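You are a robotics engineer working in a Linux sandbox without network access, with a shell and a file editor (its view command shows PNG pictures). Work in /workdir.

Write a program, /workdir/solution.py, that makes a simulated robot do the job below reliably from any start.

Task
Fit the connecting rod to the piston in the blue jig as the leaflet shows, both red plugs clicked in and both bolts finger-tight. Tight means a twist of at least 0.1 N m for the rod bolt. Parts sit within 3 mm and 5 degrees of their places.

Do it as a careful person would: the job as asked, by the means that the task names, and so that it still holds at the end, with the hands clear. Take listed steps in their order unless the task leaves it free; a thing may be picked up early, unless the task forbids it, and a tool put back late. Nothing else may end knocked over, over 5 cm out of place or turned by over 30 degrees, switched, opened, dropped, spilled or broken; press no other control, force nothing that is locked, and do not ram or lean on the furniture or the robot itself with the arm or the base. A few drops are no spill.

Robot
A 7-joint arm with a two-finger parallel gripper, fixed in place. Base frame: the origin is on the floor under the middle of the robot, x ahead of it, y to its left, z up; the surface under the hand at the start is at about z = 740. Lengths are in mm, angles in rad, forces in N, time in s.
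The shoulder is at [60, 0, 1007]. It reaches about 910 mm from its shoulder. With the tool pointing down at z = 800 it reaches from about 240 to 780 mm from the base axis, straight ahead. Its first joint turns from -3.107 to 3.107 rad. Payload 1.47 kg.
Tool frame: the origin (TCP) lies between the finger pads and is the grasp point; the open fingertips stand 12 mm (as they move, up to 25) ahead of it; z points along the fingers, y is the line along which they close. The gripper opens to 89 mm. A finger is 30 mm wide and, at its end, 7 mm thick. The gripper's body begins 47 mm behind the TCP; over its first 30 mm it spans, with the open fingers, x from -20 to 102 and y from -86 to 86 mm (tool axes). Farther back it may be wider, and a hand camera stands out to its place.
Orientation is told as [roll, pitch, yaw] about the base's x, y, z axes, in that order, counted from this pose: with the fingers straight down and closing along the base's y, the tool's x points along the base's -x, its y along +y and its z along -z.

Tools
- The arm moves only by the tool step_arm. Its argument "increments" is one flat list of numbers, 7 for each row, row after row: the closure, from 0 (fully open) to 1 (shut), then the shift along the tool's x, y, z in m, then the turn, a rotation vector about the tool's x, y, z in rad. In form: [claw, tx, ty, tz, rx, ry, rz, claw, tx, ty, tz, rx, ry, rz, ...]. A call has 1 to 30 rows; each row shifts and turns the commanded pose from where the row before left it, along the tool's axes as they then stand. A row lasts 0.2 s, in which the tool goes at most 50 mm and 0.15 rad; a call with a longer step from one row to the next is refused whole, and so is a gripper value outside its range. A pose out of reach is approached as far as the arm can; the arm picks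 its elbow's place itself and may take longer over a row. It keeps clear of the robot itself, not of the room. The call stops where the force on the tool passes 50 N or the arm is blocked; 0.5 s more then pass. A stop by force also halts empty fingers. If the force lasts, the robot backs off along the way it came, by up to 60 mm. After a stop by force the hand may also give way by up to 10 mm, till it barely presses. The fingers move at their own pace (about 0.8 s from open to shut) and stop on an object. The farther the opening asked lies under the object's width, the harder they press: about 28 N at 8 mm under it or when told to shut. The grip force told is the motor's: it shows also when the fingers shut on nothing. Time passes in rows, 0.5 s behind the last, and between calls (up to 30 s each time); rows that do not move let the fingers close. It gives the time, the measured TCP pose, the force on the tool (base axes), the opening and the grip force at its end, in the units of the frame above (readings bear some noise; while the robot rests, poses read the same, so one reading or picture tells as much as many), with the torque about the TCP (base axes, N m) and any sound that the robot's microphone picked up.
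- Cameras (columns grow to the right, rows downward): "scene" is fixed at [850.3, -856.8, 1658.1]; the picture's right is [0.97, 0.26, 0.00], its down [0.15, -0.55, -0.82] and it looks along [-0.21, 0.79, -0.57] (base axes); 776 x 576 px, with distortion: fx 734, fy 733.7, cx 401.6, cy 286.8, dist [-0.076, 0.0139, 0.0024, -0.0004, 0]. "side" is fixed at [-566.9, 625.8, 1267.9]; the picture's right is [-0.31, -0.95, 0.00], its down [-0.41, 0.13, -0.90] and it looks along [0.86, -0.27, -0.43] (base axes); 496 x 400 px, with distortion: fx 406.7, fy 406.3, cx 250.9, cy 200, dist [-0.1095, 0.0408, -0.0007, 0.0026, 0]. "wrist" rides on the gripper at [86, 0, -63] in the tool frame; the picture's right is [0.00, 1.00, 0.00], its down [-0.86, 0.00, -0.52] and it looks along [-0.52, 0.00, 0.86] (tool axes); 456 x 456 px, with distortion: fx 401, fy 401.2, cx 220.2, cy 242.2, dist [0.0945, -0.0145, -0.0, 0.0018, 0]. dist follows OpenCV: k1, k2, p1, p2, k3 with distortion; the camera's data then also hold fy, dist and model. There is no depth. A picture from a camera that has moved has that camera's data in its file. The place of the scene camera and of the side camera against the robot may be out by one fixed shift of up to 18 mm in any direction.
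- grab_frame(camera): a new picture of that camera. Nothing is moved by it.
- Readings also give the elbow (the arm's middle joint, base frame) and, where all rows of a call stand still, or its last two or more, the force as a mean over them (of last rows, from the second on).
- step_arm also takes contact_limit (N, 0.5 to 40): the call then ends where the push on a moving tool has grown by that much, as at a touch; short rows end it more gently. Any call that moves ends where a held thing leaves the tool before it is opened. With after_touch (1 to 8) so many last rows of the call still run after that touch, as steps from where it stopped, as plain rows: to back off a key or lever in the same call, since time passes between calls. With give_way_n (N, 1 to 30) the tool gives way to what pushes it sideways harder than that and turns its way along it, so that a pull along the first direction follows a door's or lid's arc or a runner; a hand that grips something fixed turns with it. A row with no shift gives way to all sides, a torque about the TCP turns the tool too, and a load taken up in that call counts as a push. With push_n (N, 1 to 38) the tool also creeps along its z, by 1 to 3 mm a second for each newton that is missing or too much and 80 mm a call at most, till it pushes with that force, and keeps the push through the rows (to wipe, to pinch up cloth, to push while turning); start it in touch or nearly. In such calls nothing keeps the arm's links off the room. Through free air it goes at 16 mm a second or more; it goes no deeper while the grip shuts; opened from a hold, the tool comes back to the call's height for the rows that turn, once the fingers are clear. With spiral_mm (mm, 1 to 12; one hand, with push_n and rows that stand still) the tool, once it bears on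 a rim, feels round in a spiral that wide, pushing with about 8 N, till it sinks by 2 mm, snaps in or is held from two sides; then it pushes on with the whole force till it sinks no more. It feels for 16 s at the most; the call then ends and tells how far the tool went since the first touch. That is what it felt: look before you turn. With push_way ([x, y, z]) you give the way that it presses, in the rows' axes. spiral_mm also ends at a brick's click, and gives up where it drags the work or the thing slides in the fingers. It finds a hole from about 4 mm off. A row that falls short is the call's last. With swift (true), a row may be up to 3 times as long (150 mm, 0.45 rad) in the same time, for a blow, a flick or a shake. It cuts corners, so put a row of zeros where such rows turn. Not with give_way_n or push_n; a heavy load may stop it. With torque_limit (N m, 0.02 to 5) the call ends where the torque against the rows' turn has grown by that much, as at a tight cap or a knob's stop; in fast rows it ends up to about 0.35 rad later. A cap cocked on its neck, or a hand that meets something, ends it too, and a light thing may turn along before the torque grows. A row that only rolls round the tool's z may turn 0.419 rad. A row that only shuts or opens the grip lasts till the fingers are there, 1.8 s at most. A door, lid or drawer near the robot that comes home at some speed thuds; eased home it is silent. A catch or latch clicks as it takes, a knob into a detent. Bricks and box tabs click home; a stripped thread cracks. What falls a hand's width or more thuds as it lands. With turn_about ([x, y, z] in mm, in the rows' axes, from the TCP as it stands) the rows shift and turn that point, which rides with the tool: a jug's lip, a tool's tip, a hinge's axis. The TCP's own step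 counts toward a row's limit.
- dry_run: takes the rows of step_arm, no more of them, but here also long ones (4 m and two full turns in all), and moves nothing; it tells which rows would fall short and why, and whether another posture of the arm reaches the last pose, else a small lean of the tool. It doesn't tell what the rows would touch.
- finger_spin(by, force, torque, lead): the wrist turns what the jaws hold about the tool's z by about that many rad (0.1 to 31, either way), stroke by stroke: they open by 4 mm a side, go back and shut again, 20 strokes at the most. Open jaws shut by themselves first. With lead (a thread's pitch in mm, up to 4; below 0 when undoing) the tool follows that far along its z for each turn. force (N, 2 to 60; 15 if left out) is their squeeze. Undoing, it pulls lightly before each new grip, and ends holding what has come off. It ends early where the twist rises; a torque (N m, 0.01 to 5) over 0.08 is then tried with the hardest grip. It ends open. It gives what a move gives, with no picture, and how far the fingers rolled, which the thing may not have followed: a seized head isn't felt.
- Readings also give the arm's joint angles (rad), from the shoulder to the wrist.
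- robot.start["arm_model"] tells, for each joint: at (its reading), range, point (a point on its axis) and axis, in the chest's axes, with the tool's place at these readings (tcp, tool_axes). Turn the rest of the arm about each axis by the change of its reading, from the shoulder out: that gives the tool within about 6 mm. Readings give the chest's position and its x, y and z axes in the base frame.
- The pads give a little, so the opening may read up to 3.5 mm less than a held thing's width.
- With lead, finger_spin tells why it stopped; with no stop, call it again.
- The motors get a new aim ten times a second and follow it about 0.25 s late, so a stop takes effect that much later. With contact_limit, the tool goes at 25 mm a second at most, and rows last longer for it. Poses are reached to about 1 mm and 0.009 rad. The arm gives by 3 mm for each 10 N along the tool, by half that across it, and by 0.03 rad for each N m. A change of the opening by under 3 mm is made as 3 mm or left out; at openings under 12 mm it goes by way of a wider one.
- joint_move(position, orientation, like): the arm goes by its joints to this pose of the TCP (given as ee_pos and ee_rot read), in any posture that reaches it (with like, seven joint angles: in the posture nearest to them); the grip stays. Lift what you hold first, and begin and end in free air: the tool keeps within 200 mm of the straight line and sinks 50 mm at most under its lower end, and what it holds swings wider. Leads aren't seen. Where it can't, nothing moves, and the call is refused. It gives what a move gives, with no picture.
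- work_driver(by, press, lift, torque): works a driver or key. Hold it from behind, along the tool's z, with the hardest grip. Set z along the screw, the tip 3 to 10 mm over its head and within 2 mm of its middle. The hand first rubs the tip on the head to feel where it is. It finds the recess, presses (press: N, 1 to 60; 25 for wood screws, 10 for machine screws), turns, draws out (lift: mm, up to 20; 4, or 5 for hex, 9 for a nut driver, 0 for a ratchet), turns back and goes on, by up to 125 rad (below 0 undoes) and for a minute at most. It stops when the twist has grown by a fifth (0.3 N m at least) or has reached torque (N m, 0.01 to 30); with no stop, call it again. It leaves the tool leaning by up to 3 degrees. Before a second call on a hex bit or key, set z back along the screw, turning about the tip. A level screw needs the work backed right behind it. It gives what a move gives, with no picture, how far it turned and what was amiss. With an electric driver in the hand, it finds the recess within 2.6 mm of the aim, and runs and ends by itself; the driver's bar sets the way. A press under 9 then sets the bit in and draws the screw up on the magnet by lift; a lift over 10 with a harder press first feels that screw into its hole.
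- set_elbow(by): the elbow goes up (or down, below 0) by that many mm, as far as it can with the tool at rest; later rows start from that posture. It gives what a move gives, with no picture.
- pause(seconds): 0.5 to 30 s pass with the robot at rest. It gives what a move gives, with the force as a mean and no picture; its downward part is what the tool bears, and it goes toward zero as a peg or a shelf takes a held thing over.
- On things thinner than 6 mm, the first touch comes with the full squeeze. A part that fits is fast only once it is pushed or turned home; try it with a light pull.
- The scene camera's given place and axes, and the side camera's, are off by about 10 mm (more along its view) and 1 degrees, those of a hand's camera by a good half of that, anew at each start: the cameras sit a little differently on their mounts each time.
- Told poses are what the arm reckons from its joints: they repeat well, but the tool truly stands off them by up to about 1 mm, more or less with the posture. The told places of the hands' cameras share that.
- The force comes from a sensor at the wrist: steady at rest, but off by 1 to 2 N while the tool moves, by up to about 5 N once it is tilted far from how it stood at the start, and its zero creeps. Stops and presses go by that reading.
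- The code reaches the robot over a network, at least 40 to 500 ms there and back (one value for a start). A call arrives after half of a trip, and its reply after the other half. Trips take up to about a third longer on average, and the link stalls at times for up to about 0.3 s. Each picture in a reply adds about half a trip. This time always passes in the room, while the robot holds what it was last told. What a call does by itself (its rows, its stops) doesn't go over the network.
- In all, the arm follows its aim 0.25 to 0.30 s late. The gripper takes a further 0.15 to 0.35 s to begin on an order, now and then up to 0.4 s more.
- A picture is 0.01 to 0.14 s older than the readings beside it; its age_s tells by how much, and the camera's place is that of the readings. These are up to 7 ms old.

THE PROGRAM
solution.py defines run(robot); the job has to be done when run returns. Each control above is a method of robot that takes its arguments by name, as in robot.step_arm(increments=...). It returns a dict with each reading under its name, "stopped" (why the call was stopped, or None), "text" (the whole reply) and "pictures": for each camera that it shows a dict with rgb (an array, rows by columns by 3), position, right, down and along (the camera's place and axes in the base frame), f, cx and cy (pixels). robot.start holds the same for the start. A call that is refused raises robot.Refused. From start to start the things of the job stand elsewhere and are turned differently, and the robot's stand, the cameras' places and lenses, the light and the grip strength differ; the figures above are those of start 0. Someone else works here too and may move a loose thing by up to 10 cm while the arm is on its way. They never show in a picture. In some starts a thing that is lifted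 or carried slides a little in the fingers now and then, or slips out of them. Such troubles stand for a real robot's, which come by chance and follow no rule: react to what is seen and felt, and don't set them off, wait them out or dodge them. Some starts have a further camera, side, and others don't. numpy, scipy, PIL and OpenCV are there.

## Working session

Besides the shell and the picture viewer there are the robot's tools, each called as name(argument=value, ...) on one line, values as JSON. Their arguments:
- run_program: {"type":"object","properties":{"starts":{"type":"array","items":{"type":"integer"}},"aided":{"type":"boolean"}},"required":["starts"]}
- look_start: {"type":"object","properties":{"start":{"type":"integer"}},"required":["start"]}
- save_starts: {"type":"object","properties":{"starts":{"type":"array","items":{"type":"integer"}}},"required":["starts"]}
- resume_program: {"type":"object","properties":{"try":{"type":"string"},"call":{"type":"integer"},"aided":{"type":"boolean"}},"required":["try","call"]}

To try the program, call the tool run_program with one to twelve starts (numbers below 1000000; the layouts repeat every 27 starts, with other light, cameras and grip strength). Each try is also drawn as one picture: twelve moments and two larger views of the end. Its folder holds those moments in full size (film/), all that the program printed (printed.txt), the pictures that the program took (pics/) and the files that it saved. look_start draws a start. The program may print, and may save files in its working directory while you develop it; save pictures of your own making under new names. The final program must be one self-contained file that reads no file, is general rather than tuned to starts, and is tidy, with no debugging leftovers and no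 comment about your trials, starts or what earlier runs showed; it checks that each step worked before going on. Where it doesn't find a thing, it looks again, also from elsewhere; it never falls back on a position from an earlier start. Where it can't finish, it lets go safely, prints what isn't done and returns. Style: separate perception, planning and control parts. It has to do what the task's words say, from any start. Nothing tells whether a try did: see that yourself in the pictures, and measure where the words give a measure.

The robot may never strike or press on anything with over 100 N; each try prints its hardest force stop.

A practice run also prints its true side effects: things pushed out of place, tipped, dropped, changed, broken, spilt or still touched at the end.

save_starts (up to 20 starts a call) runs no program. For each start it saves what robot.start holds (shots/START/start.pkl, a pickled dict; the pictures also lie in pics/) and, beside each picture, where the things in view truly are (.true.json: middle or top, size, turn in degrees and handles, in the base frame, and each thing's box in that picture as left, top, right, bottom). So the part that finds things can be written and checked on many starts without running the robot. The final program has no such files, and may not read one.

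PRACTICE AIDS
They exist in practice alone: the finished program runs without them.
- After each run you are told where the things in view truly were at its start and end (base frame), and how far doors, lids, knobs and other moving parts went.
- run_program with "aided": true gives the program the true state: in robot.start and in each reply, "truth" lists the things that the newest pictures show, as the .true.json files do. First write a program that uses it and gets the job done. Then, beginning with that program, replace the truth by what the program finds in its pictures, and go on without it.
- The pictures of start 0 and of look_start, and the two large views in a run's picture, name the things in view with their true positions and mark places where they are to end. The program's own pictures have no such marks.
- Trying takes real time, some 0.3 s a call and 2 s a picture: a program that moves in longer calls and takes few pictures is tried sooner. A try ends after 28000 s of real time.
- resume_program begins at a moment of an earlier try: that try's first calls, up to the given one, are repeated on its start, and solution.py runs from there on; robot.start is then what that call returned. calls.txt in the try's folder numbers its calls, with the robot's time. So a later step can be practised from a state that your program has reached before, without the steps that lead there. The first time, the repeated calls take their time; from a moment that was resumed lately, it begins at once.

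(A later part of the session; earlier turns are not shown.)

```bash
cd /workdir && cat src/q1_arm.py && cat dev.py && cat mk.sh && nproc && free -g
```

```text
# ======================================================================================
# Control
# ======================================================================================

class Setback(Exception):
    """A step did not go as planned."""


TROUBLES = (Setback, ArithmeticError, LookupError, ValueError)


class Arm:
    """Moves the robot. `aim` is the pose that it was last told to take, `T` the one it measures."""

    FULLY_OPEN, SWEEP, FASTEST_ROLL = 88.8, 2.085, 0.418

    def __init__(self, robot):
        self.robot, self.kinematics = robot, Kinematics(robot.start)
        self.clicks, self.thuds, self.bumped = 0, 0, False
        self._note(robot.start)
        self.aim, self.asked = self.T, self.opening

    def _note(self, reply):
        self.T = pose(reply["ee_pos"], Rotation.from_euler("xyz", reply["ee_rot"]).as_matrix() @ TOOL_DOWN)
        self.q = np.array(reply["joint angles"])
        self.force = np.array(reply.get("mean force", reply["contact_force"]))
        self.opening, self.stopped = reply["opening"], reply.get("stopped")
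        sounds = [line for line in reply.get("text", "").splitlines() if line.startswith("heard")]
        self.clicks += any("snap" in sound or "click" in sound for sound in sounds)
        self.thuds += any("thud" in sound for sound in sounds)

    def _step(self, rows, openings=None, **options):
        closures = np.clip(1 - np.array(openings or [self.asked] * len(rows)) / self.FULLY_OPEN, 0, 1)
        try:
            self._note(self.robot.step_arm(increments=np.column_stack([closures, rows]).ravel().tolist(), **options))
        except self.robot.Refused as refusal:
            raise Setback(f"a move was refused ({refusal})")

    @staticmethod
    def _row(start, end):
        D = inv(start) @ end
        return np.concatenate([D[:3, 3] / 1000, rotvec(D[:3, :3])])

    def rest(self, rows=3):
        self._step([np.zeros(6)] * rows)

    def set_jaws(self, opening):
        self.asked = opening
        self.rest(1)

    def slide(self, goal, step, touch):
        """Goes straight to the goal, by step mm a row, or till the force has grown by touch; tells if it got there."""
        start = self.aim
        distance, angle = gap(start, goal)
        count = max(1, math.ceil(distance / step), math.ceil(angle / (0.008 * step)))
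        path = [between(start, goal, i / count) for i in range(count + 1)]
        rows = [self._row(a, b) for a, b in zip(path, path[1:])]
        for first in range(0, count, 30):
            self._step(rows[first:first + 30], contact_limit=touch)
            if self.stopped:
                share = np.dot(self.T[:3, 3] - start[:3, 3], goal[:3, 3] - start[:3, 3]) / max(distance, 1e-6) ** 2
                on_line = "measured one" not in self.stopped and distance > 200 * angle
                self.aim = between(start, goal, share) if on_line else self.T
                return False
        self.aim = goal
        return True

    def shift(self, by, step, touch):
        return self.slide(shifted(self.aim, by), step, touch)

    def true_up(self):
        """Takes out what the tool, at rest in free air, stands off its aim."""
        distance, angle = gap(self.T, self.aim)
        if (distance > 0.8 or angle > 0.012) and distance < 8 and angle < 0.1:
            self._step([self._row(self.T, self.aim), np.zeros(6), np.zeros(6)])

    def feel_in(self, way, force, spiral):
        """Presses along the way, and feels round in a spiral for the hole."""
        self._step([np.zeros(6)] * 5, push_n=force, spiral_mm=spiral, push_way=(way @ self.aim[:3, :3]).tolist())
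        self.aim = self.T

    @staticmethod
    def _rolls(angle, step):
        count = max(1, math.ceil(abs(angle) / step))
        return [[0, 0, 0, 0, 0, angle / count]] * count

    def roll_to(self, reading):
        """Rolls the tool about its z till the last joint has that reading."""
        self._step(self._rolls(reading - self.q[6], self.FASTEST_ROLL))
        self.aim = self.T

    def stroke(self, grip, angle, step, torque):
        """Shuts the jaws to the grip, rolls by the angle and lets go; tells whether the twist rose to the torque."""
        rows = [np.zeros(6), *self._rolls(angle, step), np.zeros(6)]
        self._step(rows, [grip] * (len(rows) - 1) + [self.asked], torque_limit=torque)
        self.aim, stopped = self.T, self.stopped
        if stopped:
            self.rest(1)
        return "torque" in (stopped or "")

    def _nip_up(self, width, torque):
        """Tries the full torque on a head that has begun to bear; tells whether it took it."""
        self.roll_to(min(self.q[6], 0))
        if self.stroke(width - 8, 1.5, 0.15, torque):
            return True
        self.roll_to(0)
        self._note(self.robot.finger_spin(by=2, force=15, lead=0.05, torque=torque))
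        tight = "torque asked for" in (self.stopped or "")
        self.rest(1)
        return tight

    def screw(self, width, torque, strokes):
        """Runs a head of that width down by long, brisk rolls of the wrist; tells whether it took the torque."""
        reading, tight = self.q[6], False
        for _ in range(strokes):
            self.roll_to(-self.SWEEP)
            bears = self.stroke(width - 2, 2 * self.SWEEP, self.FASTEST_ROLL, 0.6 * torque)
            tight = bears and self._nip_up(width, torque)
            if tight:
                break
        self.roll_to(reading)
        return tight

    def swing(self, goal, posture, stride=1.0):
        """Goes by the joints to the posture, in legs short enough to keep to the checked way."""
        start = self.q
        count = max(1, math.ceil(np.max(np.abs(posture - start) * [1, 1, 1, 1, 1, 1, 0.6]) / stride))
        for i in range(1, count + 1):
            q = start + (posture - start) * i / count
            T = goal if i == count else self.kinematics.forward(q)[0][0]
            angles = Rotation.from_matrix(T[:3, :3] @ TOOL_DOWN).as_euler("xyz")
            try:
                self._note(self.robot.joint_move(position=T[:3, 3].tolist(), orientation=angles.tolist(),
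                                                 like=q.tolist()))
            except self.robot.Refused as refusal:
                if stride < 0.3:
                    raise Setback(f"the arm found no way ({refusal})")
                return self.swing(goal, posture, stride / 2)
            self.aim = self.T if self.stopped else T
            if self.stopped:
                self._halt()

    def _halt(self):
        self.bumped = self.bumped or "force" in self.stopped
        raise Setback(f"the arm was stopped on its way ({self.stopped.split(';')[0]})")

    def travel(self, bodies, goal, posture, load=None):
        """Goes to the goal by a way that keeps clear of the bodies."""
        router = Router(Space(self.kinematics, bodies), round(self.opening, 0), load)
        legs = router.route(self.q, self.aim, posture, goal)
        if legs is None:
            raise Setback("there is no free way for the arm")
        for T, q, straight in legs:
            if not straight:
                self.swing(T, q)
            elif not self.slide(T, 5.0, 12):
                self._halt()

    def picture(self, mount):
        self.rest(2)
        view = View(self.robot.grab_frame(camera="wrist")["pictures"]["wrist"], self.T, self.opening)
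        view.T = view.told @ mount
        return view




# ---- development only ----
import pickle,json,time,traceback,sys
LOG=open('log.txt','w'); SHOTS=[]; G={'J':np.eye(4),'calls':0,'clock':0,'depth':0}; START={}; T00=time.time()
np.set_printoptions(precision=2,suppress=True,linewidth=170)
def L(*a): LOG.write('  '*G['depth']+' '.join(map(str,a))+'\n'); LOG.flush()
def rel(J,T):
    D=inv(J)@T; return '%s r%s'%(D[:3,3].round(1),np.degrees(rotvec(D[:3,:3])).round(1))
def at(p): return apply(inv(G['J']),p).round(1)
def desc(T):
    D=inv(G['J'])@T; return '%s tilt %.0f lean %.0f cam %.0f'%(D[:3,3].round(1),np.degrees(np.arccos(np.clip(-D[2,2],-1,1))),np.degrees(np.arcsin(D[2,1])),np.degrees(heading(D[:3,0])))
def pdesc(p): return '%s %s %s %.2f'%(p.kind.name,at(p.T[:3,3]),'lying' if p.lying else 'z%s'%(G['J'][:3,:3].T@p.T[:3,2]).round(2),p.share)
def wrap(owner,name,after=None,before=None,nest=False):
    f=getattr(owner,name) if owner else globals()[name]
    def g(*a,**k):
        pre=before(*a,**k) if before else None
        G['depth']+=nest; t=time.process_time()
        try: r=f(*a,**k)
        finally: G['depth']-=nest
        G['dt']=time.process_time()-t
        try: after and after(r,pre,*a,**k)
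        except SystemError: raise
        except Exception as e: L('log error',name,repr(e))
        return r
    setattr(owner,name,g) if owner else globals().__setitem__(name,g)
def shot(v,_,arm,mount):
    f=sys._getframe(2); tag=[]
    while f and len(tag)<2:
        if f.f_code.co_name not in('picture','<listcomp>','g','tour','close_look'): tag.append(f.f_code.co_name)
        f=f.f_back
    v.tag='%d %s'%(len(SHOTS),' '.join(tag)); v.n=len(SHOTS)
    SHOTS.append(dict(jpg=cv2.imencode('.png',v.rgb)[1],lens=dict(f=v.focal[0],fy=v.focal[1],cx=v.centre[0],cy=v.centre[1],dist=v.dist,position=v.told[:3,3],right=v.told[:3,0],down=v.told[:3,1],along=v.told[:3,2]),tag=v.tag,tool=v.tool,opening=v.opening,mount=mount,truth=G.get('truth'),call=G['calls'],
        bodies=[(next(k for k,m in MESHES.items() if m is b.mesh),b.T) for b in G['lookout'].scene.bodies()] if G.get('lookout') and G['lookout'].scene else [], load=G.get('handler') and G['handler'].load and (G['handler'].load.kind.name,G['handler'].load.hold)))
MESHES={'jig':JIG,'piston':PISTON,'stand':STAND,'wide':WIDE_BOARD,'narrow':NARROW_BOARD,'leaflet':LEAFLET,**{k.name:k.mesh for k in STOCK}}
def N(): return '[c%d p%d]'%(G['calls'],len(SHOTS)-1)
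def st(a): return '%s F%s op %.1f %s'%(at(a.T[:3,3]),(a.force@G['J'][:3,:3]).round(1),a.opening,(a.stopped or '').split(': ')[-1][:45])
wrap(Arm,'picture',shot)
def noted(r,_,a,reply):
    G['clock']=reply.get('clock',0); G['moment']=reply.get('moment')
    for l in reply.get('text','').split('\n'):
        if l.startswith('heard'): L('***',l,N())
wrap(Arm,'_note',noted)
wrap(Arm,'slide',lambda r,_,a,goal,step,touch: r or L('touch',touch,st(a),'to go %.1f'%gap(a.T,goal)[0],N()))
wrap(Arm,'feel_in',lambda r,p,a,way,f,s: L('spiral',f,s,'moved',((a.T[:3,3]-p)@G['J'][:3,:3]).round(1),st(a),N()),lambda a,*k:a.T[:3,3])
wrap(Arm,'screw',lambda r,_,a,*k: L('screw',r,G.get('rolled'),st(a),N()))
wrap(Arm,'stroke',lambda r,p,a,*k: L('stroke',r,'q7 %.2f'%a.q[6],st(a),'%.1f s real %.0f'%(G['clock']-p[0],time.time()-p[1])),lambda *a:(G['clock'],time.time()))
wrap(Arm,'true_up',lambda r,p,a: (p[0]>.8 or p[1]>.012) and L('true_up %.1f %.3f -> %.1f %.3f'%(*p,*gap(a.T,a.aim))),lambda a:gap(a.T,a.aim))
wrap(Router,'route',lambda r,_,*a: (r is None or G['dt']>1.5) and L('route',''.join('L' if l[2] else 'J' for l in r) if r else None,'%.0fs'%G['dt']))
wrap(Lookout,'__init__',lambda r,_,s,a: G.update(lookout=s)); wrap(Handler,'__init__',lambda r,_,s,*a: G.update(handler=s))
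wrap(Scene,'__init__',lambda r,_,s,jig: G.update(J=jig))
wrap(None,'calibrated',lambda r,_,m,j,V,*a: len(V)>4 and L('cal',rel(j,r[1]),'mount',rel(np.eye(4),r[0]),len(V)))
wrap(Scene,'chart_fixtures',lambda r,_,s,V: L('fixtures',*['%s %s'%(k,at(b.T[:3,3]).round()[:2]) for k,b in s.fixtures.items()],'%.0fs'%G['dt']))
wrap(Scene,'review',lambda r,p,s,V: L('review',len(V),'new:','; '.join(pdesc(x) for x in s.loose if x not in p),'doubts',[at(x).round()[:2].tolist() for x in r],'lacking',[k.name for k in s.lacking()],'%.0fs'%G['dt'],N()),lambda s,V:list(s.loose),True)
wrap(Scene,'confirm',lambda r,p,s,part,V: L('confirm',r,pdesc(part),'by %.1f mm %.1f deg'%tuple(np.array(part.kind.misfit(p,part.T))*[1,57.3]),N()),lambda s,part,V:part.T)
wrap(Lookout,'search',None,lambda s,k,around=None: L('search',k and k.name,None if around is None else at(around)),True)
for n_ in('by_grips','anyhow'): wrap(Transfer,n_,lambda r,_,t,n_=n_: L('plan' if n_=='by_grips' else 'ROUGH',r and (desc(r[0].tool),'w %.1f op %.0f'%(r[0].width,r[0].opening),'' if r[1] is t.place.seat else 'STAGE %s'%at(r[1].T[:3,3])),'%.0fs'%G['dt']))
wrap(None,'plan_shove',lambda r,*a: L('SHOVE',pdesc(a[2]),r and (desc(r[1]),r[0].opening,(r[3]@G['J'][:3,:2]).round()),'%.0fs'%G['dt']))
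wrap(Handler,'pick',lambda r,p,h,part,V,v: L('picked op %.1f refit %.1f mm %.1f deg'%(h.arm.opening,*np.array(part.kind.misfit(inv(v.hold),inv(h.load.hold)))*[1,57.3]),N()),lambda h,part,*a:part.T)
wrap(Handler,'carry',lambda v,_,h,seat: L('carried',desc(v.tool),'gap',v.gap,'op',v.opening,N()))
wrap(Handler,'peck',lambda r,p,h,v,w: L('PECK',r,((v.tool[:3,3]-p)@G['J'][:3,:3]).round(1),st(h.arm),N()),lambda h,v,w:v.tool[:3,3])
wrap(Job,'clamp',lambda r,_,j,n,*a: L('CLAMP',n,N()))
wrap(None,'shell_offset',lambda r,_,seat,*a: L('ROLL %.1f shift %.1f'%(math.degrees(r[1]),r[0]),TR(SHELL,apply(seat.T,SHELL.mesh.middle)),'%.0fs'%G['dt'],N()))
wrap(None,'in_hand',lambda r,_,part,view,*a: L('pads %.2f'%r.share,(drift(inv(view.tool)@r.T,inv(view.tool)@part.T,part.mesh.middle)*[1,1,1,57.3,57.3,57.3]).round(1)[::2][:2],'%.1f deg'%(57.3*drift(inv(view.tool)@r.T,inv(view.tool)@part.T,part.mesh.middle)[4]),TR(part.kind,r.middle),'p%d'%view.n))
wrap(None,'common_shift',lambda r,*a: L('jig seen',(r@G['J'][:3,:3]).round(1)))
wrap(Handler,'advance',lambda r,_,h,*a: L('advanced short %.1f'%r,st(h.arm),N()))
wrap(Handler,'leave',lambda r,_,h,*a: L('left',st(h.arm),N()))
wrap(Handler,'recover',None,lambda h: h.load and L('recover',st(h.arm),N()))
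wrap(None,'seated',lambda r,_,seat,*a: L('check %.2f'%r.share,rel(pose(seat.T[:3,3],G['J'][:3,:3]),pose(r.T[:3,3],r.T[:3,:3]@seat.T[:3,:3].T@G['J'][:3,:3])),TR(seat.kind,r.middle),N()))
NAMES={ROD:'connecting rod',CAP:'rod bearing cap',PIN:'gudgeon pin',SHELL:'bearing shell',CORE:'yellow transit core',SLEEVE:'dowel sleeve',PLUG:'red pin plug',BOLT:'rod bolt'}
def TR(kind,p):
    c=[t for t in G.get('truth') or [] if t['name']==NAMES[kind]]
    if not c: return ''
    t=min(c,key=lambda t:np.linalg.norm(t['centre']-p)); return 'true %s tilt %s'%(((t['centre']-p)@G['J'][:3,:3]).round(0),t.get('tilt'))
def FINAL():
    s=G['lookout'].scene
    if s and G.get('seen'): L('FINAL',*['%s %s/%s;'%(n,((t['centre']-p.middle)@G['J'][:3,:3]).round(0).astype(int),t.get('tilt')) for n,p in s.fitted.items() for t in sorted([t for t in G['seen'].get(NAMES[p.kind],[])],key=lambda t:np.linalg.norm(t['centre']-p.middle))[:1] if p.kind in(SHELL,CORE,PIN)])
def fitting(j,name,seat,b):
    G['depth']=0; L('==',name,b,N(),'clock %.0f real %.0f cpu %.0f'%(G['clock'],time.time()-T00,time.process_time()))
    pickle.dump(dict(state=snapshot(j)),open('state_%d.pkl'%G['calls'],'wb'))
def snapshot(j):
    s=j.scene; P=lambda p:(p.kind.name,p.T,p.share,p.lying)
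    return dict(jig=s.jig,white=s.white,mount=j.lookout.mount,fixtures={k:b.T for k,b in s.fixtures.items()},loose=[P(p) for p in s.loose],fitted={k:P(p) for k,p in s.fitted.items()},to_do=list(j.to_do),aim=j.arm.aim,asked=j.arm.asked,start=START)
wrap(Job,'fit',None,fitting,True)
def setback(r,_,s,*a):
    L('!!!',*a,N()); G['fails']=G.get('fails',0)+1
    G['unseen']=G.get('unseen',0)+('is to be seen' in a[0])
    if G['unseen']>1 or G['fails']>14: raise SystemError('dev stop')
wrap(Setback,'__init__',setback)
_run=run
def print(*a,**k):
    import builtins; builtins.print(*a,**k); e=sys.exc_info()[1]
    if e is not None and not isinstance(e,(Setback,SystemError)): L('CRASH',traceback.format_exc())
def run(robot):
    START.update({k:v for k,v in robot.start.items() if k!='pictures'}); G['truth']=robot.start.get('truth')
    def spy(f):
        def g(**k):
            if time.time()-G.setdefault('t0',time.time())>globals().get('LIMIT',3000): raise SystemError('dev stop')
            G['calls']+=1; r=f(**k); G['truth']=r.get('truth',G['truth']); G['rolled']=r.get('fingers rolled')
            for t in r.get('truth') or []:
                if t['name']=='bearing shell' and np.linalg.norm(at(np.array(t['centre']))-[0,0,209])<6 and t['tilt']!=G.get('tilt'):
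                    G['tilt']=t['tilt']; L('TILT',180-t['tilt'],sys._getframe(2).f_code.co_name,sys._getframe(3).f_code.co_name,N())
            for n in {t['name'] for t in r.get('truth') or []}: G.setdefault('seen',{})[n]=[t for t in r['truth'] if t['name']==n]
            return r
        return g
    for n in('step_arm','joint_move','grab_frame','finger_spin'): setattr(robot,n,spy(getattr(robot,n)))
    try:
        if 'RESUME' not in globals(): _run(robot)
        else:
            S=pickle.load(open(RESUME,'rb'))['state']; START.update(S['start']); K={k.name:k for k in STOCK}; G['calls']=int(RESUME.split('_')[-1][:-4])
            r=robot.pause(seconds=.5); robot.start={**S['start'],**r,'pictures':robot.grab_frame(camera='wrist')['pictures']}
            def P(n,*a): return Part(K[n],*a)
            arm=Arm(robot); arm.aim,arm.asked=(S['aim'],S['asked']) if gap(arm.T,S['aim'])[0]<4 else (arm.T,arm.opening); lo=Lookout(arm); lo.mount=S['mount']; lo.camera.T=lo.camera.told@lo.mount; s=lo.scene=Scene(S['jig']); s.white=S['white']
            s.fixtures={k:Body(MESHES[k.split()[0]],T) for k,T in S['fixtures'].items()}; s.loose=[P(*p) for p in S['loose']]; s.fitted={k:P(*p) for k,p in S['fitted'].items()}
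            job=Job(arm,lo); job.to_do=list(S['to_do'][:STEPS]); globals().get('experiment',lambda j:0)(job); job.work(); job.withdraw(); print('left',list(job.to_do))
    except SystemError: print('dev stop')
    except Exception as e: L(traceback.format_exc()); print('CRASH',repr(e))
    finally:
        G['depth']=0; FINAL(); L('end',N(),'clock %.0f real %.0f cpu %.0f'%(G['clock'],time.time()-T00,time.process_time()))
        pickle.dump(dict(shots=SHOTS,start=START,jig=G['J'],mount=G['lookout'].mount),open('shots.pkl','wb'))
wrap(None,'is_stuck',lambda r,_,s,p: G['dt']>6 and L('SHOVE? stuck',r,pdesc(p),'%.0fs'%G['dt']))
wrap(Handler,'holds_firmly',lambda r,_,h: r or L('!!! not firm',gap(h.load.hold,h.load.origin.hold),N()))
# mk.sh [RUN CALL [STEPS [experiment.py]]] : dev build, optionally resuming from a saved state
cat src/*.py dev.py > solution.py
if [ -n "$1" ]; then echo "RESUME='$(ls -d /workdir/runs/$1*/state_$2.pkl | tail -1)'; STEPS=${3:-20}" >> solution.py; fi
if [ -n "$4" ]; then cat $4 >> solution.py; fi

2
               total        used        free      shared  buff/cache   available
Mem:               3           0           3           0           0           3
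Swap:              0           0           0
```

```bash
cd /workdir && ls -t runs | head -24; ls runs/$(ls -t runs | head -1); for r in $(ls -t runs | head -45); do f=runs/$r/log.txt; [ -f $f ] || continue; echo "--- $r"; awk '/^== cap/{p=1} /^== rear bolt/{p=0} p' $f | grep -E "carried|touch|advanced|spiral|TILT|jig seen|pads|!!!" | tail -9 | cut -c1-150; done 2>/dev/null | head -230
```

```text
076_start163
076_start166
076_start165
076_start167
076_start164
075_start161
075_start162
074_start159
075_start181
075_start180
075_start186
074_start158
074_start157
074_start160
073_start152
073_start153
073_start156
073_start154
073_start155
072_start150
070_start150
071_start150
070_start149
070_start148
calls.txt
film.png
printed.txt
solution.py
--- 075_start161
  carried [  0.    0.4 250.7] tilt 0 lean -0 cam 90 gap 1.5 op 32.0 [c636 p141]
  pads 0.64 [0.1 0.1] -0.3 deg  p142
  jig seen [0.3 0.3 1.7]
  touch 4 [  1.1   0.4 249.4] F[ 0.2 -0.8 -1.7] op 23.9 the force on the tool changed by as much as w to go 1.5 [c640 p142]
  advanced short -3.0 [  1.1   0.4 249.4] F[ 0.2 -0.8 -1.7] op 23.9 the force on the tool changed by as much as w [c640 p142]
--- 075_start162
touch 4 [424.4 -12.9  49.6] F[ 0.3  0.1 -0.4] op 24.1 the force on the tool changed by as much as w to go 4.4 [c497 p100]
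advanced short -0.7 [424.4 -12.9  49.6] F[ 0.3  0.1 -0.4] op 24.1 the force on the tool changed by as much as w [c497 p100]
  carried [ -0.  -15.6 249. ] tilt 30 lean 0 cam 90 gap 3 op 32.0 [c524 p106]
  pads 0.69 [0.3 0.4] -0.1 deg  p107
  jig seen [0.2 0.3 1.2]
  touch 4 [  0.4 -15.  246.6] F[-0.1 -0.4  0.2] op 24.1 the force on the tool changed by as much as w to go 2.3 [c529 p107]
  advanced short -3.9 [  0.4 -15.  246.6] F[-0.1 -0.4  0.2] op 24.1 the force on the tool changed by as much as w [c529 p107]
  jig seen [0.2 0.5 0.1]
  advanced short 0.1 [ -0.2   0.1 230.9] F[-0.1 -0.2  0.2] op 43.6  [c556 p112]
--- 074_start159
--- 075_start181
--- 075_start180
  carried [ -0.    0.3 250. ] tilt 0 lean 0 cam 90 gap 0 op 32.0 [c1004 p203]
  pads 0.66 [0.4 0.3] -0.3 deg  p204
  jig seen [0.  0.1 0.5]
  advanced short -0.9 [ -0.5   0.5 249.9] F[-0.3  0.8  1.3] op 23.9  [c1009 p204]
  jig seen [-0.2 -0.2 -0.6]
  advanced short -1.2 [ -0.3   0.2 228.8] F[0.5 0.5 0.2] op 43.5  [c1035 p209]
--- 075_start186
  carried [  0.   -9.9 249.5] tilt 10 lean 0 cam 90 gap 1.5 op 32.0 [c599 p124]
  pads 0.63 [-0.1 -0.1] -0.2 deg  p125
  jig seen [ 0.  -0.1  0.9]
  advanced short -2.4 [  0.4  -9.4 247.9] F[-0.3  0.1  0.1] op 24.0  [c603 p125]
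--- 074_start158
  carried [ -0.   -9.6 250.2] tilt 10 lean -0 cam 90 gap 1.5 op 32.0 [c461 p97]
  pads 0.62 [-0.5 -0.6] -0.6 deg  p98
  jig seen [0.2 0.2 0.5]
  advanced short -2.5 [  0.2 -10.2 247.7] F[-0.8 -0.3  0.3] op 24.0  [c466 p98]
--- 074_start157
  carried [ -0.   -0.4 251. ] tilt 0 lean -0 cam 90 gap 1.5 op 32.0 [c503 p104]
  pads 0.66 [-0.5 -0.3] 0.1 deg  p105
  jig seen [0.2 0.3 1.9]
  touch 4 [ -0.    1.  258.9] F[-0.5 -0.3 -1.5] op 24.1 the force on the tool changed by as much as w to go 10.9 [c507 p105]
  advanced short 6.4 [ -0.    1.  258.9] F[-0.5 -0.3 -1.5] op 24.1 the force on the tool changed by as much as w [c507 p105]
  spiral 5 3 moved [ 1.4 -2.8 -8.4] [  1.4  -1.8 250.5] F[-0.6 -1.3  2.8] op 24.1 it sank and bears again, or is held from two  [c508 p105]
  pads 0.69 [0.2 0.2] -0.0 deg  p106
--- 074_start160
  carried [ -0.  -17.1 248.2] tilt 20 lean 0 cam 90 gap 1.5 op 32.0 [c605 p132]
  pads 0.70 [-2.3  3.7] -6.2 deg  p133
  carried [  0.1 -20.1 248.9] tilt 26 lean -0 cam 90 gap 0 op 32.0 [c608 p133]
  jig seen [ 0.1 -0.1  1.3]
  advanced short -1.1 [  0.  -20.5 249.2] F[-0.1  0.7  0.8] op 23.9  [c612 p134]
  jig seen [ 0.5 -0.   0.6]
  advanced short -0.4 [ -0.1   0.2 230.9] F[-0.1 -0.1  0.2] op 43.7  [c638 p139]
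--- 073_start152
  carried [ 151.8 -132.3   45.6] tilt 30 lean -0 cam 120 gap 0 op 37.0 [c523 p104]
  touch 4 [ 151.8 -131.8   45.8] F[ 0.2  0.  -1.9] op 24.0 the force on the tool changed by as much as w to go 5.3 [c525 p104]
  advanced short 0.2 [ 151.8 -131.8   45.8] F[ 0.2  0.  -1.9] op 24.0 the force on the tool changed by as much as w [c525 p104]
  carried [ -0.   -0.5 249.8] tilt 0 lean -0 cam 90 gap 0 op 32.0 [c548 p108]
  pads 0.70 [0.2 0.1] -0.1 deg  p109
  jig seen [ 0.2 -0.1 -0.1]
  touch 4 [  0.4  -0.7 249.7] F[-0.1 -0.4 -2.7] op 24.0 the force on the tool changed by as much as w to go 2.8 [c552 p109]
  advanced short -0.2 [  0.4  -0.7 249.7] F[-0.1 -0.4 -2.7] op 24.0 the force on the tool changed by as much as w [c552 p109]
--- 073_start153
--- 073_start156
  carried [  0.   -0.1 250. ] tilt 0 lean 0 cam 90 gap 0 op 32.0 [c977 p198]
  pads 0.63 [-0.3 -0.2] 0.2 deg  p199
  jig seen [0.2 0.2 0.7]
  touch 4 [ -0.9   0.4 258.4] F[ 0.1  0.1 -2.2] op 24.0 the force on the tool changed by as much as w to go 10.9 [c981 p199]
  advanced short 7.9 [ -0.9   0.4 258.4] F[ 0.1  0.1 -2.2] op 24.0 the force on the tool changed by as much as w [c981 p199]
  spiral 5 3 moved [-0.2 -0.4 -8.4] [ -1.  -0. 250.] F[ 0.4 -0.7  0.8] op 24.0 it sank and bears again, or is held from two  [c982 p199]
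  pads 0.71 [0. 0.] -0.0 deg  p200
--- 073_start154
--- 073_start155
  carried [  0.    0.3 249.9] tilt 0 lean 0 cam 90 gap 0 op 32.0 [c527 p110]
  pads 0.66 [-0.1 -0.1] -0.1 deg  p111
  jig seen [0.3 0.4 1.4]
  touch 4 [ -0.4   1.2 259. ] F[ 0.1 -0.4 -1. ] op 24.0 the force on the tool changed by as much as w to go 10.8 [c531 p111]
  advanced short 7.8 [ -0.4   1.2 259. ] F[ 0.1 -0.4 -1. ] op 24.0 the force on the tool changed by as much as w [c531 p111]
  spiral 5 3 moved [ 0.3 -1.7 -9.1] [ -0.1  -0.5 249.9] F[ 0.1 -0.7  2.8] op 24.0 it sank and bears again, or is held from two  [c532 p111]
  pads 0.71 [-0.1 -0. ] -0.1 deg  p112
--- 072_start150
  carried [  0.    0.5 250.7] tilt 0 lean -0 cam 90 gap 1.5 op 32.0 [c643 p23]
  pads 0.66 [0.2 0.2] -0.2 deg true [ 0.  0. -0.] tilt 0 p24
  jig seen [0.1 0.3 0.7]
  touch 4 [  1.    0.6 249.6] F[ 0.6  0.5 -2.4] op 24.0 the force on the tool changed by as much as w to go 2.5 [c647 p24]
  advanced short -2.0 [  1.    0.6 249.6] F[ 0.6  0.5 -2.4] op 24.0 the force on the tool changed by as much as w [c647 p24]
--- 070_start150
  carried [  0.    0.4 250.7] tilt 0 lean -0 cam 90 gap 1.5 op 32.0 [c628 p129]
  pads 0.66 [0.2 0.2] -0.0 deg  p130
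  jig seen [0.1 0.2 1. ]
  touch 4 [  1.   -0.1 258.2] F[ 0.7  0.2 -2.5] op 24.0 the force on the tool changed by as much as w to go 10.7 [c633 p130]
  advanced short 6.2 [  1.   -0.1 258.2] F[ 0.7  0.2 -2.5] op 24.0 the force on the tool changed by as much as w [c633 p130]
  spiral 5 3 moved [-0.1 -0.4 -8.5] [  0.9  -0.5 249.7] F[ 0.6 -0.8  0.9] op 24.0 it sank and bears again, or is held from two  [c634 p130]
  pads 0.67 [-0.  -0.1] -0.2 deg  p131
--- 071_start150
  carried [  0.   -0.1 250.4] tilt 0 lean -0 cam 90 gap 1.5 op 32.0 [c633 p22]
  pads 0.66 [0.5 0.4] 0.1 deg true [ 1.  0. -1.] tilt 1 p23
  jig seen [0.1 0.5 0.9]
  touch 4 [  1.1   0.2 249.7] F[ 0.6  0.4 -2.3] op 24.0 the force on the tool changed by as much as w to go 2.5 [c637 p23]
  advanced short -2.0 [  1.1   0.2 249.7] F[ 0.6  0.4 -2.3] op 24.0 the force on the tool changed by as much as w [c637 p23]
--- 070_start149
  carried [  0.    0.5 250.3] tilt 0 lean 0 cam 90 gap 0 op 32.0 [c447 p91]
  pads 0.65 [-0.6 -0.5] -0.2 deg  p92
  jig seen [-0.1  0.4  0.3]
  touch 4 [  0.1   1.5 249.6] F[ 0.1  0.4 -1.7] op 23.9 the force on the tool changed by as much as w to go 2.5 [c451 p92]
  advanced short -0.5 [  0.1   1.5 249.6] F[ 0.1  0.4 -1.7] op 23.9 the force on the tool changed by as much as w [c451 p92]
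--- 070_start148
  carried [ -0.   -0.2 251.3] tilt 0 lean -0 cam 90 gap 1.5 op 32.0 [c748 p155]
  pads 0.58 [-0.1 -0.1] -0.1 deg  p156
  jig seen [0.2 0.  0.5]
  touch 4 [  1.2  -0.4 249.7] F[ 0.2 -0.8 -1.4] op 24.0 the force on the tool changed by as much as w to go 2.6 [c752 p156]
  advanced short -2.0 [  1.2  -0.4 249.7] F[ 0.2 -0.8 -1.4] op 24.0 the force on the tool changed by as much as w [c752 p156]
--- 070_start151
  carried [  0.    0.5 251. ] tilt 0 lean 0 cam 90 gap 1.5 op 32.0 [c548 p111]
  pads 0.67 [-0.5 -0.3] -0.1 deg  p112
  jig seen [0.3 0.5 1.3]
  touch 4 [  0.1   1.4 249.1] F[ 0.1 -0.  -1.4] op 24.0 the force on the tool changed by as much as w to go 1.7 [c552 p112]
  advanced short -2.8 [  0.1   1.4 249.1] F[ 0.1 -0.  -1.4] op 24.0 the force on the tool changed by as much as w [c552 p112]
  jig seen [0.4 0.4 0.3]
  advanced short 0.4 [ -0.5   0.3 231.4] F[0.3 0.2 0.1] op 43.5  [c578 p117]
--- 069_start146
  carried [ -0.   -9.8 249.2] tilt 10 lean 0 cam 90 gap 1.5 op 32.0 [c572 p119]
  pads 0.59 [-0.1  0. ] 0.2 deg  p120
  jig seen [0.2 0.3 1. ]
  advanced short -2.5 [ -0.1  -9.6 247.8] F[ 1.1 -1.   1.6] op 23.9  [c576 p120]
--- 069_start145
  carried [ -0.   10.7 249.4] tilt 10 lean -0 cam 90 gap 1.5 op 32.0 [c575 p113]
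  pads 0.65 [-0.  0.] -0.0 deg  p114
  jig seen [0.3 0.5 0.9]
  touch 4 [ -0.3  11.7 257.1] F[-0.3 -0.4 -1.5] op 24.0 the force on the tool changed by as much as w to go 11.4 [c579 p114]
  advanced short 6.8 [ -0.3  11.7 257.1] F[-0.3 -0.4 -1.5] op 24.0 the force on the tool changed by as much as w [c579 p114]
  spiral 5 3 moved [ 2.1 -1.6 -8.4] [  1.8  10.2 248.7] F[ 0.  -0.3  3.1] op 24.0 it sank and bears again, or is held from two  [c580 p114]
  pads 0.65 [-0.2 -0.2] -0.5 deg  p115
--- 068_start112
--- 069_start144
  carried [  0.   -0.5 251.1] tilt 0 lean -0 cam 90 gap 1.5 op 32.0 [c631 p138]
  pads 0.65 [-0.4 -0.4] 0.0 deg  p139
  jig seen [0.1 0.2 0.7]
  touch 4 [  1.    0.3 258.5] F[-0.3 -0.3 -1.5] op 24.1 the force on the tool changed by as much as w to go 11.6 [c635 p139]
  advanced short 7.1 [  1.    0.3 258.5] F[-0.3 -0.3 -1.5] op 24.1 the force on the tool changed by as much as w [c635 p139]
  spiral 5 3 moved [-2.5  1.1 -8.5] [ -1.5   1.3 250. ] F[ 0.1 -0.7  1.8] op 24.1 it sank and bears again, or is held from two  [c636 p139]
  pads 0.63 [-0.1 -0. ] -0.1 deg  p140
--- 069_start147
  carried [ -0.   -0.2 251. ] tilt 0 lean 0 cam 90 gap 1.5 op 32.0 [c642 p134]
  pads 0.67 [-0.3 -0.2] -0.2 deg  p135
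  jig seen [-0.2  0.3  0.2]
  touch 4 [  0.    0.5 258.1] F[-0.4  0.4 -1.8] op 24.1 the force on the tool changed by as much as w to go 11.5 [c646 p135]
  advanced short 7.0 [  0.    0.5 258.1] F[-0.4  0.4 -1.8] op 24.1 the force on the tool changed by as much as w [c646 p135]
  spiral 5 3 moved [-0.5 -0.3 -8.6] [ -0.5   0.1 249.5] F[-0.8 -0.4  1.7] op 24.1 it sank and bears again, or is held from two  [c647 p135]
  pads 0.66 [-0.1 -0.1] -0.1 deg  p136
--- 066_start112
  carried [  0.   -2.6 249.8] tilt 0 lean 0 cam 90 gap 1.5 op 32.0 [c515 p45]
  pads 0.66 [-0.6 -0.4] 0.2 deg true [-1.  0. -0.] tilt 0 p46
  jig seen [ 0.3 -0.   0.8]
  touch 4 [  0.2  -1.9 256.7] F[-0.5 -0.4 -1.5] op 24.0 the force on the tool changed by as much as w to go 11.0 [c519 p46]
  advanced short 6.5 [  0.2  -1.9 256.7] F[-0.5 -0.4 -1.5] op 24.0 the force on the tool changed by as much as w [c519 p46]
  TILT 0 feel_in g [c520 p46]
  spiral 5 3 moved [-2.  -0.1 -8.4] [ -1.8  -2.  248.3] F[-0.   0.   3.3] op 24.0  [c520 p46]
  pads 0.60 [-0.1 -0. ] -0.4 deg true [-2.  0. -1.] tilt 0 p47
--- 067_start112
--- 065_start26
--- 064_start80
--- 063_start117
--- 062_start108
--- 061_start117
--- 060_start111
  carried [ -0.   -0.4 250.2] tilt 0 lean -0 cam 90 gap 0 op 32.0 [c484 p97]
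  pads 0.64 [-0.  0.] -0.1 deg true [ 2. -1. -1.] tilt 0 p98
  jig seen [-0.1  0.4  0.6]
  touch 4 [  1.3  -0.3 250. ] F[ 0.8 -0.4 -2.9] op 23.9 the force on the tool changed by as much as w to go 2.3 [c488 p98]
  advanced short -0.8 [  1.3  -0.3 250. ] F[ 0.8 -0.4 -2.9] op 23.9 the force on the tool changed by as much as w [c488 p98]
--- 060_start114
  carried [ -0.    0.  251.2] tilt 0 lean -0 cam 90 gap 1.5 op 32.0 [c535 p110]
  pads 0.67 [0.3 0.2] -0.1 deg true [-0.  0.  0.] tilt 0 p111
  jig seen [0.1 0.2 0.2]
  touch 4 [ -0.1   0.2 249.7] F[ 0.2  0.5 -1.5] op 24.1 the force on the tool changed by as much as w to go 2.6 [c539 p111]
  advanced short -2.0 [ -0.1   0.2 249.7] F[ 0.2  0.5 -1.5] op 24.1 the force on the tool changed by as much as w [c539 p111]
  TILT 0 rest set_jaws [c540 p111]
--- 060_start119
  carried [  0.   -9.8 249.7] tilt 10 lean 0 cam 90 gap 1.5 op 32.0 [c538 p112]
  pads 0.62 [-0.8 -0.7] 0.0 deg true [ 0. -0. -1.] tilt 0 p113
  jig seen [-0.   0.2  1.6]
  touch 4 [ -0.2  -8.5 257.1] F[ 0.1  0.6 -2.3] op 24.0 the force on the tool changed by as much as w to go 10.8 [c542 p113]
  advanced short 6.2 [ -0.2  -8.5 257.1] F[ 0.1  0.6 -2.3] op 24.0 the force on the tool changed by as much as w [c542 p113]
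  spiral 5 3 moved [ 1.4 -0.7 -9.2] [  1.2  -9.3 247.9] F[-0.6  0.2  1.6] op 24.0 it sank and bears again, or is held from two  [c543 p113]
  pads 0.59 [0.3 0.3] 0.1 deg true [ 0.  0. -0.] tilt 0 p114
--- 060_start112
  carried [  0.    0.4 251.1] tilt 0 lean 0 cam 90 gap 1.5 op 32.0 [c432 p91]
  pads 0.64 [-0.5 -0.4] 0.3 deg true [-2. -0. -0.] tilt 0 p92
  jig seen [0.3 0.4 1. ]
  touch 4 [  0.1   1.8 249.8] F[-0.3 -0.  -1. ] op 24.0 the force on the tool changed by as much as w to go 2.6 [c436 p92]
  advanced short -2.0 [  0.1   1.8 249.8] F[-0.3 -0.  -1. ] op 24.0 the force on the tool changed by as much as w [c436 p92]
  jig seen [0.2 0.5 0.1]
  advanced short -0.4 [ -0.1   0.5 230.3] F[-0.1  0.2  0.5] op 43.6  [c459 p97]
--- 061_start115
  carried [ -0.   10.4 249.7] tilt 10 lean -0 cam 90 gap 1.5 op 32.0 [c453 p90]
  pads 0.63 [0.1 0.1] 0.0 deg true [-1. -1. -1.] tilt 0 p91
  jig seen [0.2 0.6 1.1]
  touch 4 [  0.1  11.2 257.5] F[ 0.1  0.5 -2.2] op 24.1 the force on the tool changed by as much as w to go 11.2 [c457 p91]
  advanced short 6.7 [  0.1  11.2 257.5] F[ 0.1  0.5 -2.2] op 24.1 the force on the tool changed by as much as w [c457 p91]
  spiral 5 3 moved [-1.8 -1.7 -9. ] [ -1.7   9.5 248.5] F[0.6 0.3 1.7] op 24.1 it sank and bears again, or is held from two  [c458 p91]
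  pads 0.61 [-0.  0.] -0.1 deg true [-1. -1. -1.] tilt 1 p92
--- 061_start116
touch 4 [392.9  90.1  49.8] F[0.5 0.8 0.6] op 24.1 the force on the tool changed by as much as w to go 4.7 [c716 p143]
advanced short -0.4 [392.9  90.1  49.8] F[0.5 0.8 0.6] op 24.1 the force on the tool changed by as much as w [c716 p143]
  carried [ -0.  -15.6 249.4] tilt 30 lean 0 cam 90 gap 3 op 32.0 [c740 p147]
  pads 0.68 [-0.4 -0.3] 0.1 deg true [ 1.  1. -0.] tilt 0 p148
  jig seen [ 0.  -0.2  0.9]
  touch 4 [  0.9 -15.5 255.3] F[0.7 1.1 0.4] op 24.1 the force on the tool changed by as much as w to go 11.0 [c744 p148]
  advanced short 5.0 [  0.9 -15.5 255.3] F[0.7 1.1 0.4] op 24.1 the force on the tool changed by as much as w [c744 p148]
  spiral 5 3 moved [ 0.9 -0.8 -8.1] [  1.8 -16.3 247.2] F[0.4 1.3 1.8] op 24.1 it sank and bears again, or is held from two  [c745 p148]
  pads 0.71 [0.2 0.1] 0.1 deg true [ 0.  0. -0.] tilt 2 p149
--- 061_start113
  carried [  0.    0.4 250.1] tilt 0 lean -0 cam 90 gap 0 op 32.0 [c648 p140]
  pads 0.64 [0.3 0.3] 0.0 deg true [ 0.  1. -1.] tilt 0 p141
  jig seen [0.3 0.4 0.7]
  advanced short -1.3 [ -0.6   0.6 249.8] F[ 0.1 -0.4  0.5] op 23.9  [c652 p141]
```

```bash
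cd /workdir && grep -n "def seated" -A48 src/d6_scene.py; grep -n "def shell_offset" -A26 src/d6_scene.py; grep -n "def in_hand" -A32 src/d6_scene.py;  grep -n "def common_shift" -A22 src/*.py; grep -n "def cap_mesh\|def .*cap\|^CAP\|^SLEEVE\|^CORE\|^SHELL" -A7 src/c_models.py | head -120
```

```text
32:def seated(seat, views, others, play=0.4):
33-    """The part in or over its seat as the views show it; in doubt, it is taken to be in."""
34-    within = best_fit(seat.kind, [seat.T], views, others, spread([play, play, 0.4, 0.01, 0.01, 0.01]), (4, 2, 2))
35-    raised = [seat.short(rise) for rise in (0, 3, 6, 10)]
36-    anyhow = best_fit(seat.kind, raised, views, others, spread([2, 2, 3, 0.1, 0.1, 0.1]))
37-    return within if within.share > 0.92 * anyhow.share else anyhow
38-
39-
40-def shell_offset(seat, views, others):
41-    """How far a shell stands shifted along the bore's axis, and turned about it."""
42-    freedom = spread([1.5, 0.4, 0.4, 0.04, 0.004, 0.01], seat.T[:3, :3])
43-    starts = [Body(SHELL.mesh, seat.T @ spin(X, rad(roll))) for roll in span(-21, 21, 3)]
44-    fits = [Body(SHELL.mesh, fitted(start, views, others, freedom, (3, 2, 2), np.zeros(3))) for start in starts]
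45-    best = max(fits, key=lambda fit: evidence(fit, views, others, 0.8)[0])
46-    offset = inv(seat.T) @ best.T
47-    return offset[0, 3], rotvec(offset[:3, :3])[0]
48-
49-
50-def common_shift(bodies, view, others):
51-    """The small shift of all the bodies that lays their edges best on those of the view."""
52-    outlines = [Outline(view, body, [*(other for other in others if other is not body), *view.fingers])
53-                for body in bodies]
54-    rows = [(outline.pull, *outline.search(4), outline.weights) for outline in outlines]
55-    return settle(*map(np.concatenate, zip(*rows)), np.eye(3) / 0.5 ** 2, np.zeros(3), 4)[0]
56-
57-
58-class Scene:
59-    """What is known of the bench: the jig, the fixtures, the loose parts and, by their seats, the fitted ones."""
60-
61-    def __init__(self, jig):
62-        self.jig, self.white = jig, np.zeros(2)
63-        self.jig_body, self.piston = Body(JIG, jig), Body(PISTON, jig)
64-        self.fixtures, self.loose, self.fitted, self.rod_fell = {}, [], {}, False
65-        self.bars = {kind: convincing(kind) for kind in STOCK}
66-
67-    def bodies(self, *without):
68-        known = [self.jig_body, self.piston, *self.fixtures.values(), *self.loose, *self.fitted.values()]
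69-        return [body for body in known if body not in without]
70-
71-    def obstacles(self, *without):
72-        unseen = [] if "leaflet" in self.fixtures else [Body(LEFT_END, self.jig)]
73-        return [*self.bodies(*without), *unseen, Body(ROOM, self.jig)]
74-
75-    def lacking(self):
76-        known = collections.Counter(part.kind for part in [*self.loose, *self.fitted.values()])
77-        return collections.Counter(STOCK) - known
78-
79-    def chart_fixtures(self, views):
80-        self.white, found = find_fixtures(self.jig, views)
40:def shell_offset(seat, views, others):
41-    """How far a shell stands shifted along the bore's axis, and turned about it."""
42-    freedom = spread([1.5, 0.4, 0.4, 0.04, 0.004, 0.01], seat.T[:3, :3])
43-    starts = [Body(SHELL.mesh, seat.T @ spin(X, rad(roll))) for roll in span(-21, 21, 3)]
44-    fits = [Body(SHELL.mesh, fitted(start, views, others, freedom, (3, 2, 2), np.zeros(3))) for start in starts]
45-    best = max(fits, key=lambda fit: evidence(fit, views, others, 0.8)[0])
46-    offset = inv(seat.T) @ best.T
47-    return offset[0, 3], rotvec(offset[:3, :3])[0]
48-
49-
50-def common_shift(bodies, view, others):
51-    """The small shift of all the bodies that lays their edges best on those of the view."""
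52-    outlines = [Outline(view, body, [*(other for other in others if other is not body), *view.fingers])
53-                for body in bodies]
54-    rows = [(outline.pull, *outline.search(4), outline.weights) for outline in outlines]
55-    return settle(*map(np.concatenate, zip(*rows)), np.eye(3) / 0.5 ** 2, np.zeros(3), 4)[0]
56-
57-
58-class Scene:
59-    """What is known of the bench: the jig, the fixtures, the loose parts and, by their seats, the fitted ones."""
60-
61-    def __init__(self, jig):
62-        self.jig, self.white = jig, np.zeros(2)
63-        self.jig_body, self.piston = Body(JIG, jig), Body(PISTON, jig)
64-        self.fixtures, self.loose, self.fitted, self.rod_fell = {}, [], {}, False
65-        self.bars = {kind: convincing(kind) for kind in STOCK}
66-
20:def in_hand(part, view, others):
21-    """The held part as the view shows it: off its place only across the line of sight, unless it has clearly slid."""
22-    axes = frame_from(unit(part.middle - view.position), view.tool[:3, 1])
23-    plain = best_fit(part.kind, [part.T], [view], others, spread([2, 0.3, 0.05, 0.002, 0.002, 0.002], axes))
24-    slid = between_pads(part, view, others)
25-    if slid.share < (0.5 if part.kind in (ROD, CAP) else 0.3):
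26-        wider = between_pads(part, view, others, True)
27-        slid = wider if wider.share > max(slid.share + 0.1, 0.38) else slid
28-    seen = slid if slid.share > 1.14 * plain.share else plain
29-    return seen if seen.share > 0.2 else part
30-
31-
32-def seated(seat, views, others, play=0.4):
33-    """The part in or over its seat as the views show it; in doubt, it is taken to be in."""
34-    within = best_fit(seat.kind, [seat.T], views, others, spread([play, play, 0.4, 0.01, 0.01, 0.01]), (4, 2, 2))
35-    raised = [seat.short(rise) for rise in (0, 3, 6, 10)]
36-    anyhow = best_fit(seat.kind, raised, views, others, spread([2, 2, 3, 0.1, 0.1, 0.1]))
37-    return within if within.share > 0.92 * anyhow.share else anyhow
38-
39-
40-def shell_offset(seat, views, others):
41-    """How far a shell stands shifted along the bore's axis, and turned about it."""
42-    freedom = spread([1.5, 0.4, 0.4, 0.04, 0.004, 0.01], seat.T[:3, :3])
43-    starts = [Body(SHELL.mesh, seat.T @ spin(X, rad(roll))) for roll in span(-21, 21, 3)]
44-    fits = [Body(SHELL.mesh, fitted(start, views, others, freedom, (3, 2, 2), np.zeros(3))) for start in starts]
45-    best = max(fits, key=lambda fit: evidence(fit, views, others, 0.8)[0])
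46-    offset = inv(seat.T) @ best.T
47-    return offset[0, 3], rotvec(offset[:3, :3])[0]
48-
49-
50-def common_shift(bodies, view, others):
51-    """The small shift of all the bodies that lays their edges best on those of the view."""
52-    outlines = [Outline(view, body, [*(other for other in others if other is not body), *view.fingers])
src/d6_scene.py:50:def common_shift(bodies, view, others):
src/d6_scene.py-51-    """The small shift of all the bodies that lays their edges best on those of the view."""
src/d6_scene.py-52-    outlines = [Outline(view, body, [*(other for other in others if other is not body), *view.fingers])
src/d6_scene.py-53-                for body in bodies]
src/d6_scene.py-54-    rows = [(outline.pull, *outline.search(4), outline.weights) for outline in outlines]
src/d6_scene.py-55-    return settle(*map(np.concatenate, zip(*rows)), np.eye(3) / 0.5 ** 2, np.zeros(3), 4)[0]
src/d6_scene.py-56-
src/d6_scene.py-57-
src/d6_scene.py-58-class Scene:
src/d6_scene.py-59-    """What is known of the bench: the jig, the fixtures, the loose parts and, by their seats, the fitted ones."""
src/d6_scene.py-60-
src/d6_scene.py-61-    def __init__(self, jig):
src/d6_scene.py-62-        self.jig, self.white = jig, np.zeros(2)
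src/d6_scene.py-63-        self.jig_body, self.piston = Body(JIG, jig), Body(PISTON, jig)
src/d6_scene.py-64-        self.fixtures, self.loose, self.fitted, self.rod_fell = {}, [], {}, False
src/d6_scene.py-65-        self.bars = {kind: convincing(kind) for kind in STOCK}
src/d6_scene.py-66-
src/d6_scene.py-67-    def bodies(self, *without):
src/d6_scene.py-68-        known = [self.jig_body, self.piston, *self.fixtures.values(), *self.loose, *self.fitted.values()]
src/d6_scene.py-69-        return [body for body in known if body not in without]
src/d6_scene.py-70-
src/d6_scene.py-71-    def obstacles(self, *without):
src/d6_scene.py-72-        unseen = [] if "leaflet" in self.fixtures else [Body(LEFT_END, self.jig)]
11:CAP_BOSS = 23.9
12-BOARD_TOP = 8.0
13-WALL = 164.0
14-BENCH = np.array([[-880, -172], [620, 158]])
15-TINTS = {"grey": (0, 0), "wood": (0.22, -0.4), "copper": (0.35, -0.5), "orange": (0.62, -0.72), "red": (1.0, 0),
16-         "yellow": (0.17, -1.15), "blue": (-0.5, 0.42)}
17-
18-
--
206:def make_cap():
207-    mesh = Mesh([half_bearing(CAP_BOSS)], [hole_mark((0, y, CAP_BOSS), 4.4) for y in (-BOLT_SPAN, BOLT_SPAN)])
208-    grips = [Grip(24, X, -Z, (0, 0, 30), on_face(mesh, 11, 30), 70, span(-50, 50, 10), span(-12, 12, 3),
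209-                  span(0, 9, 1.5)),
210-             Grip(12.2, Z, -X, (0, 0, 27.8), grid(span(-11, 11, 2), (-12, 0, 12), [27.8]), 22, [0], [0],
211-                  (4, 7, 10), 1.0)]
212-    return Kind("cap", mesh, "grey", [np.eye(4), Z_TO_X], grips,
213-                tipped=pose(12 * X) @ spin(Y, rad(28)) @ pose(-12 * X))
--
227:SHELL, CORE, CAP, BOLT = make_shell(), make_core(), make_cap(), make_bolt()
228-STOCK = {ROD: 1, PIN: 1, PLUG: 2, SLEEVE: 2, SHELL: 2, CORE: 1, CAP: 1, BOLT: 2}
229-
230-
231-class Part(Body):
232-    """A part at a pose, with the share of its edges that pictures have borne out, and whether it lies on a top."""
233-
234-    def __init__(self, kind, T, share=0.0, lying=False):
```

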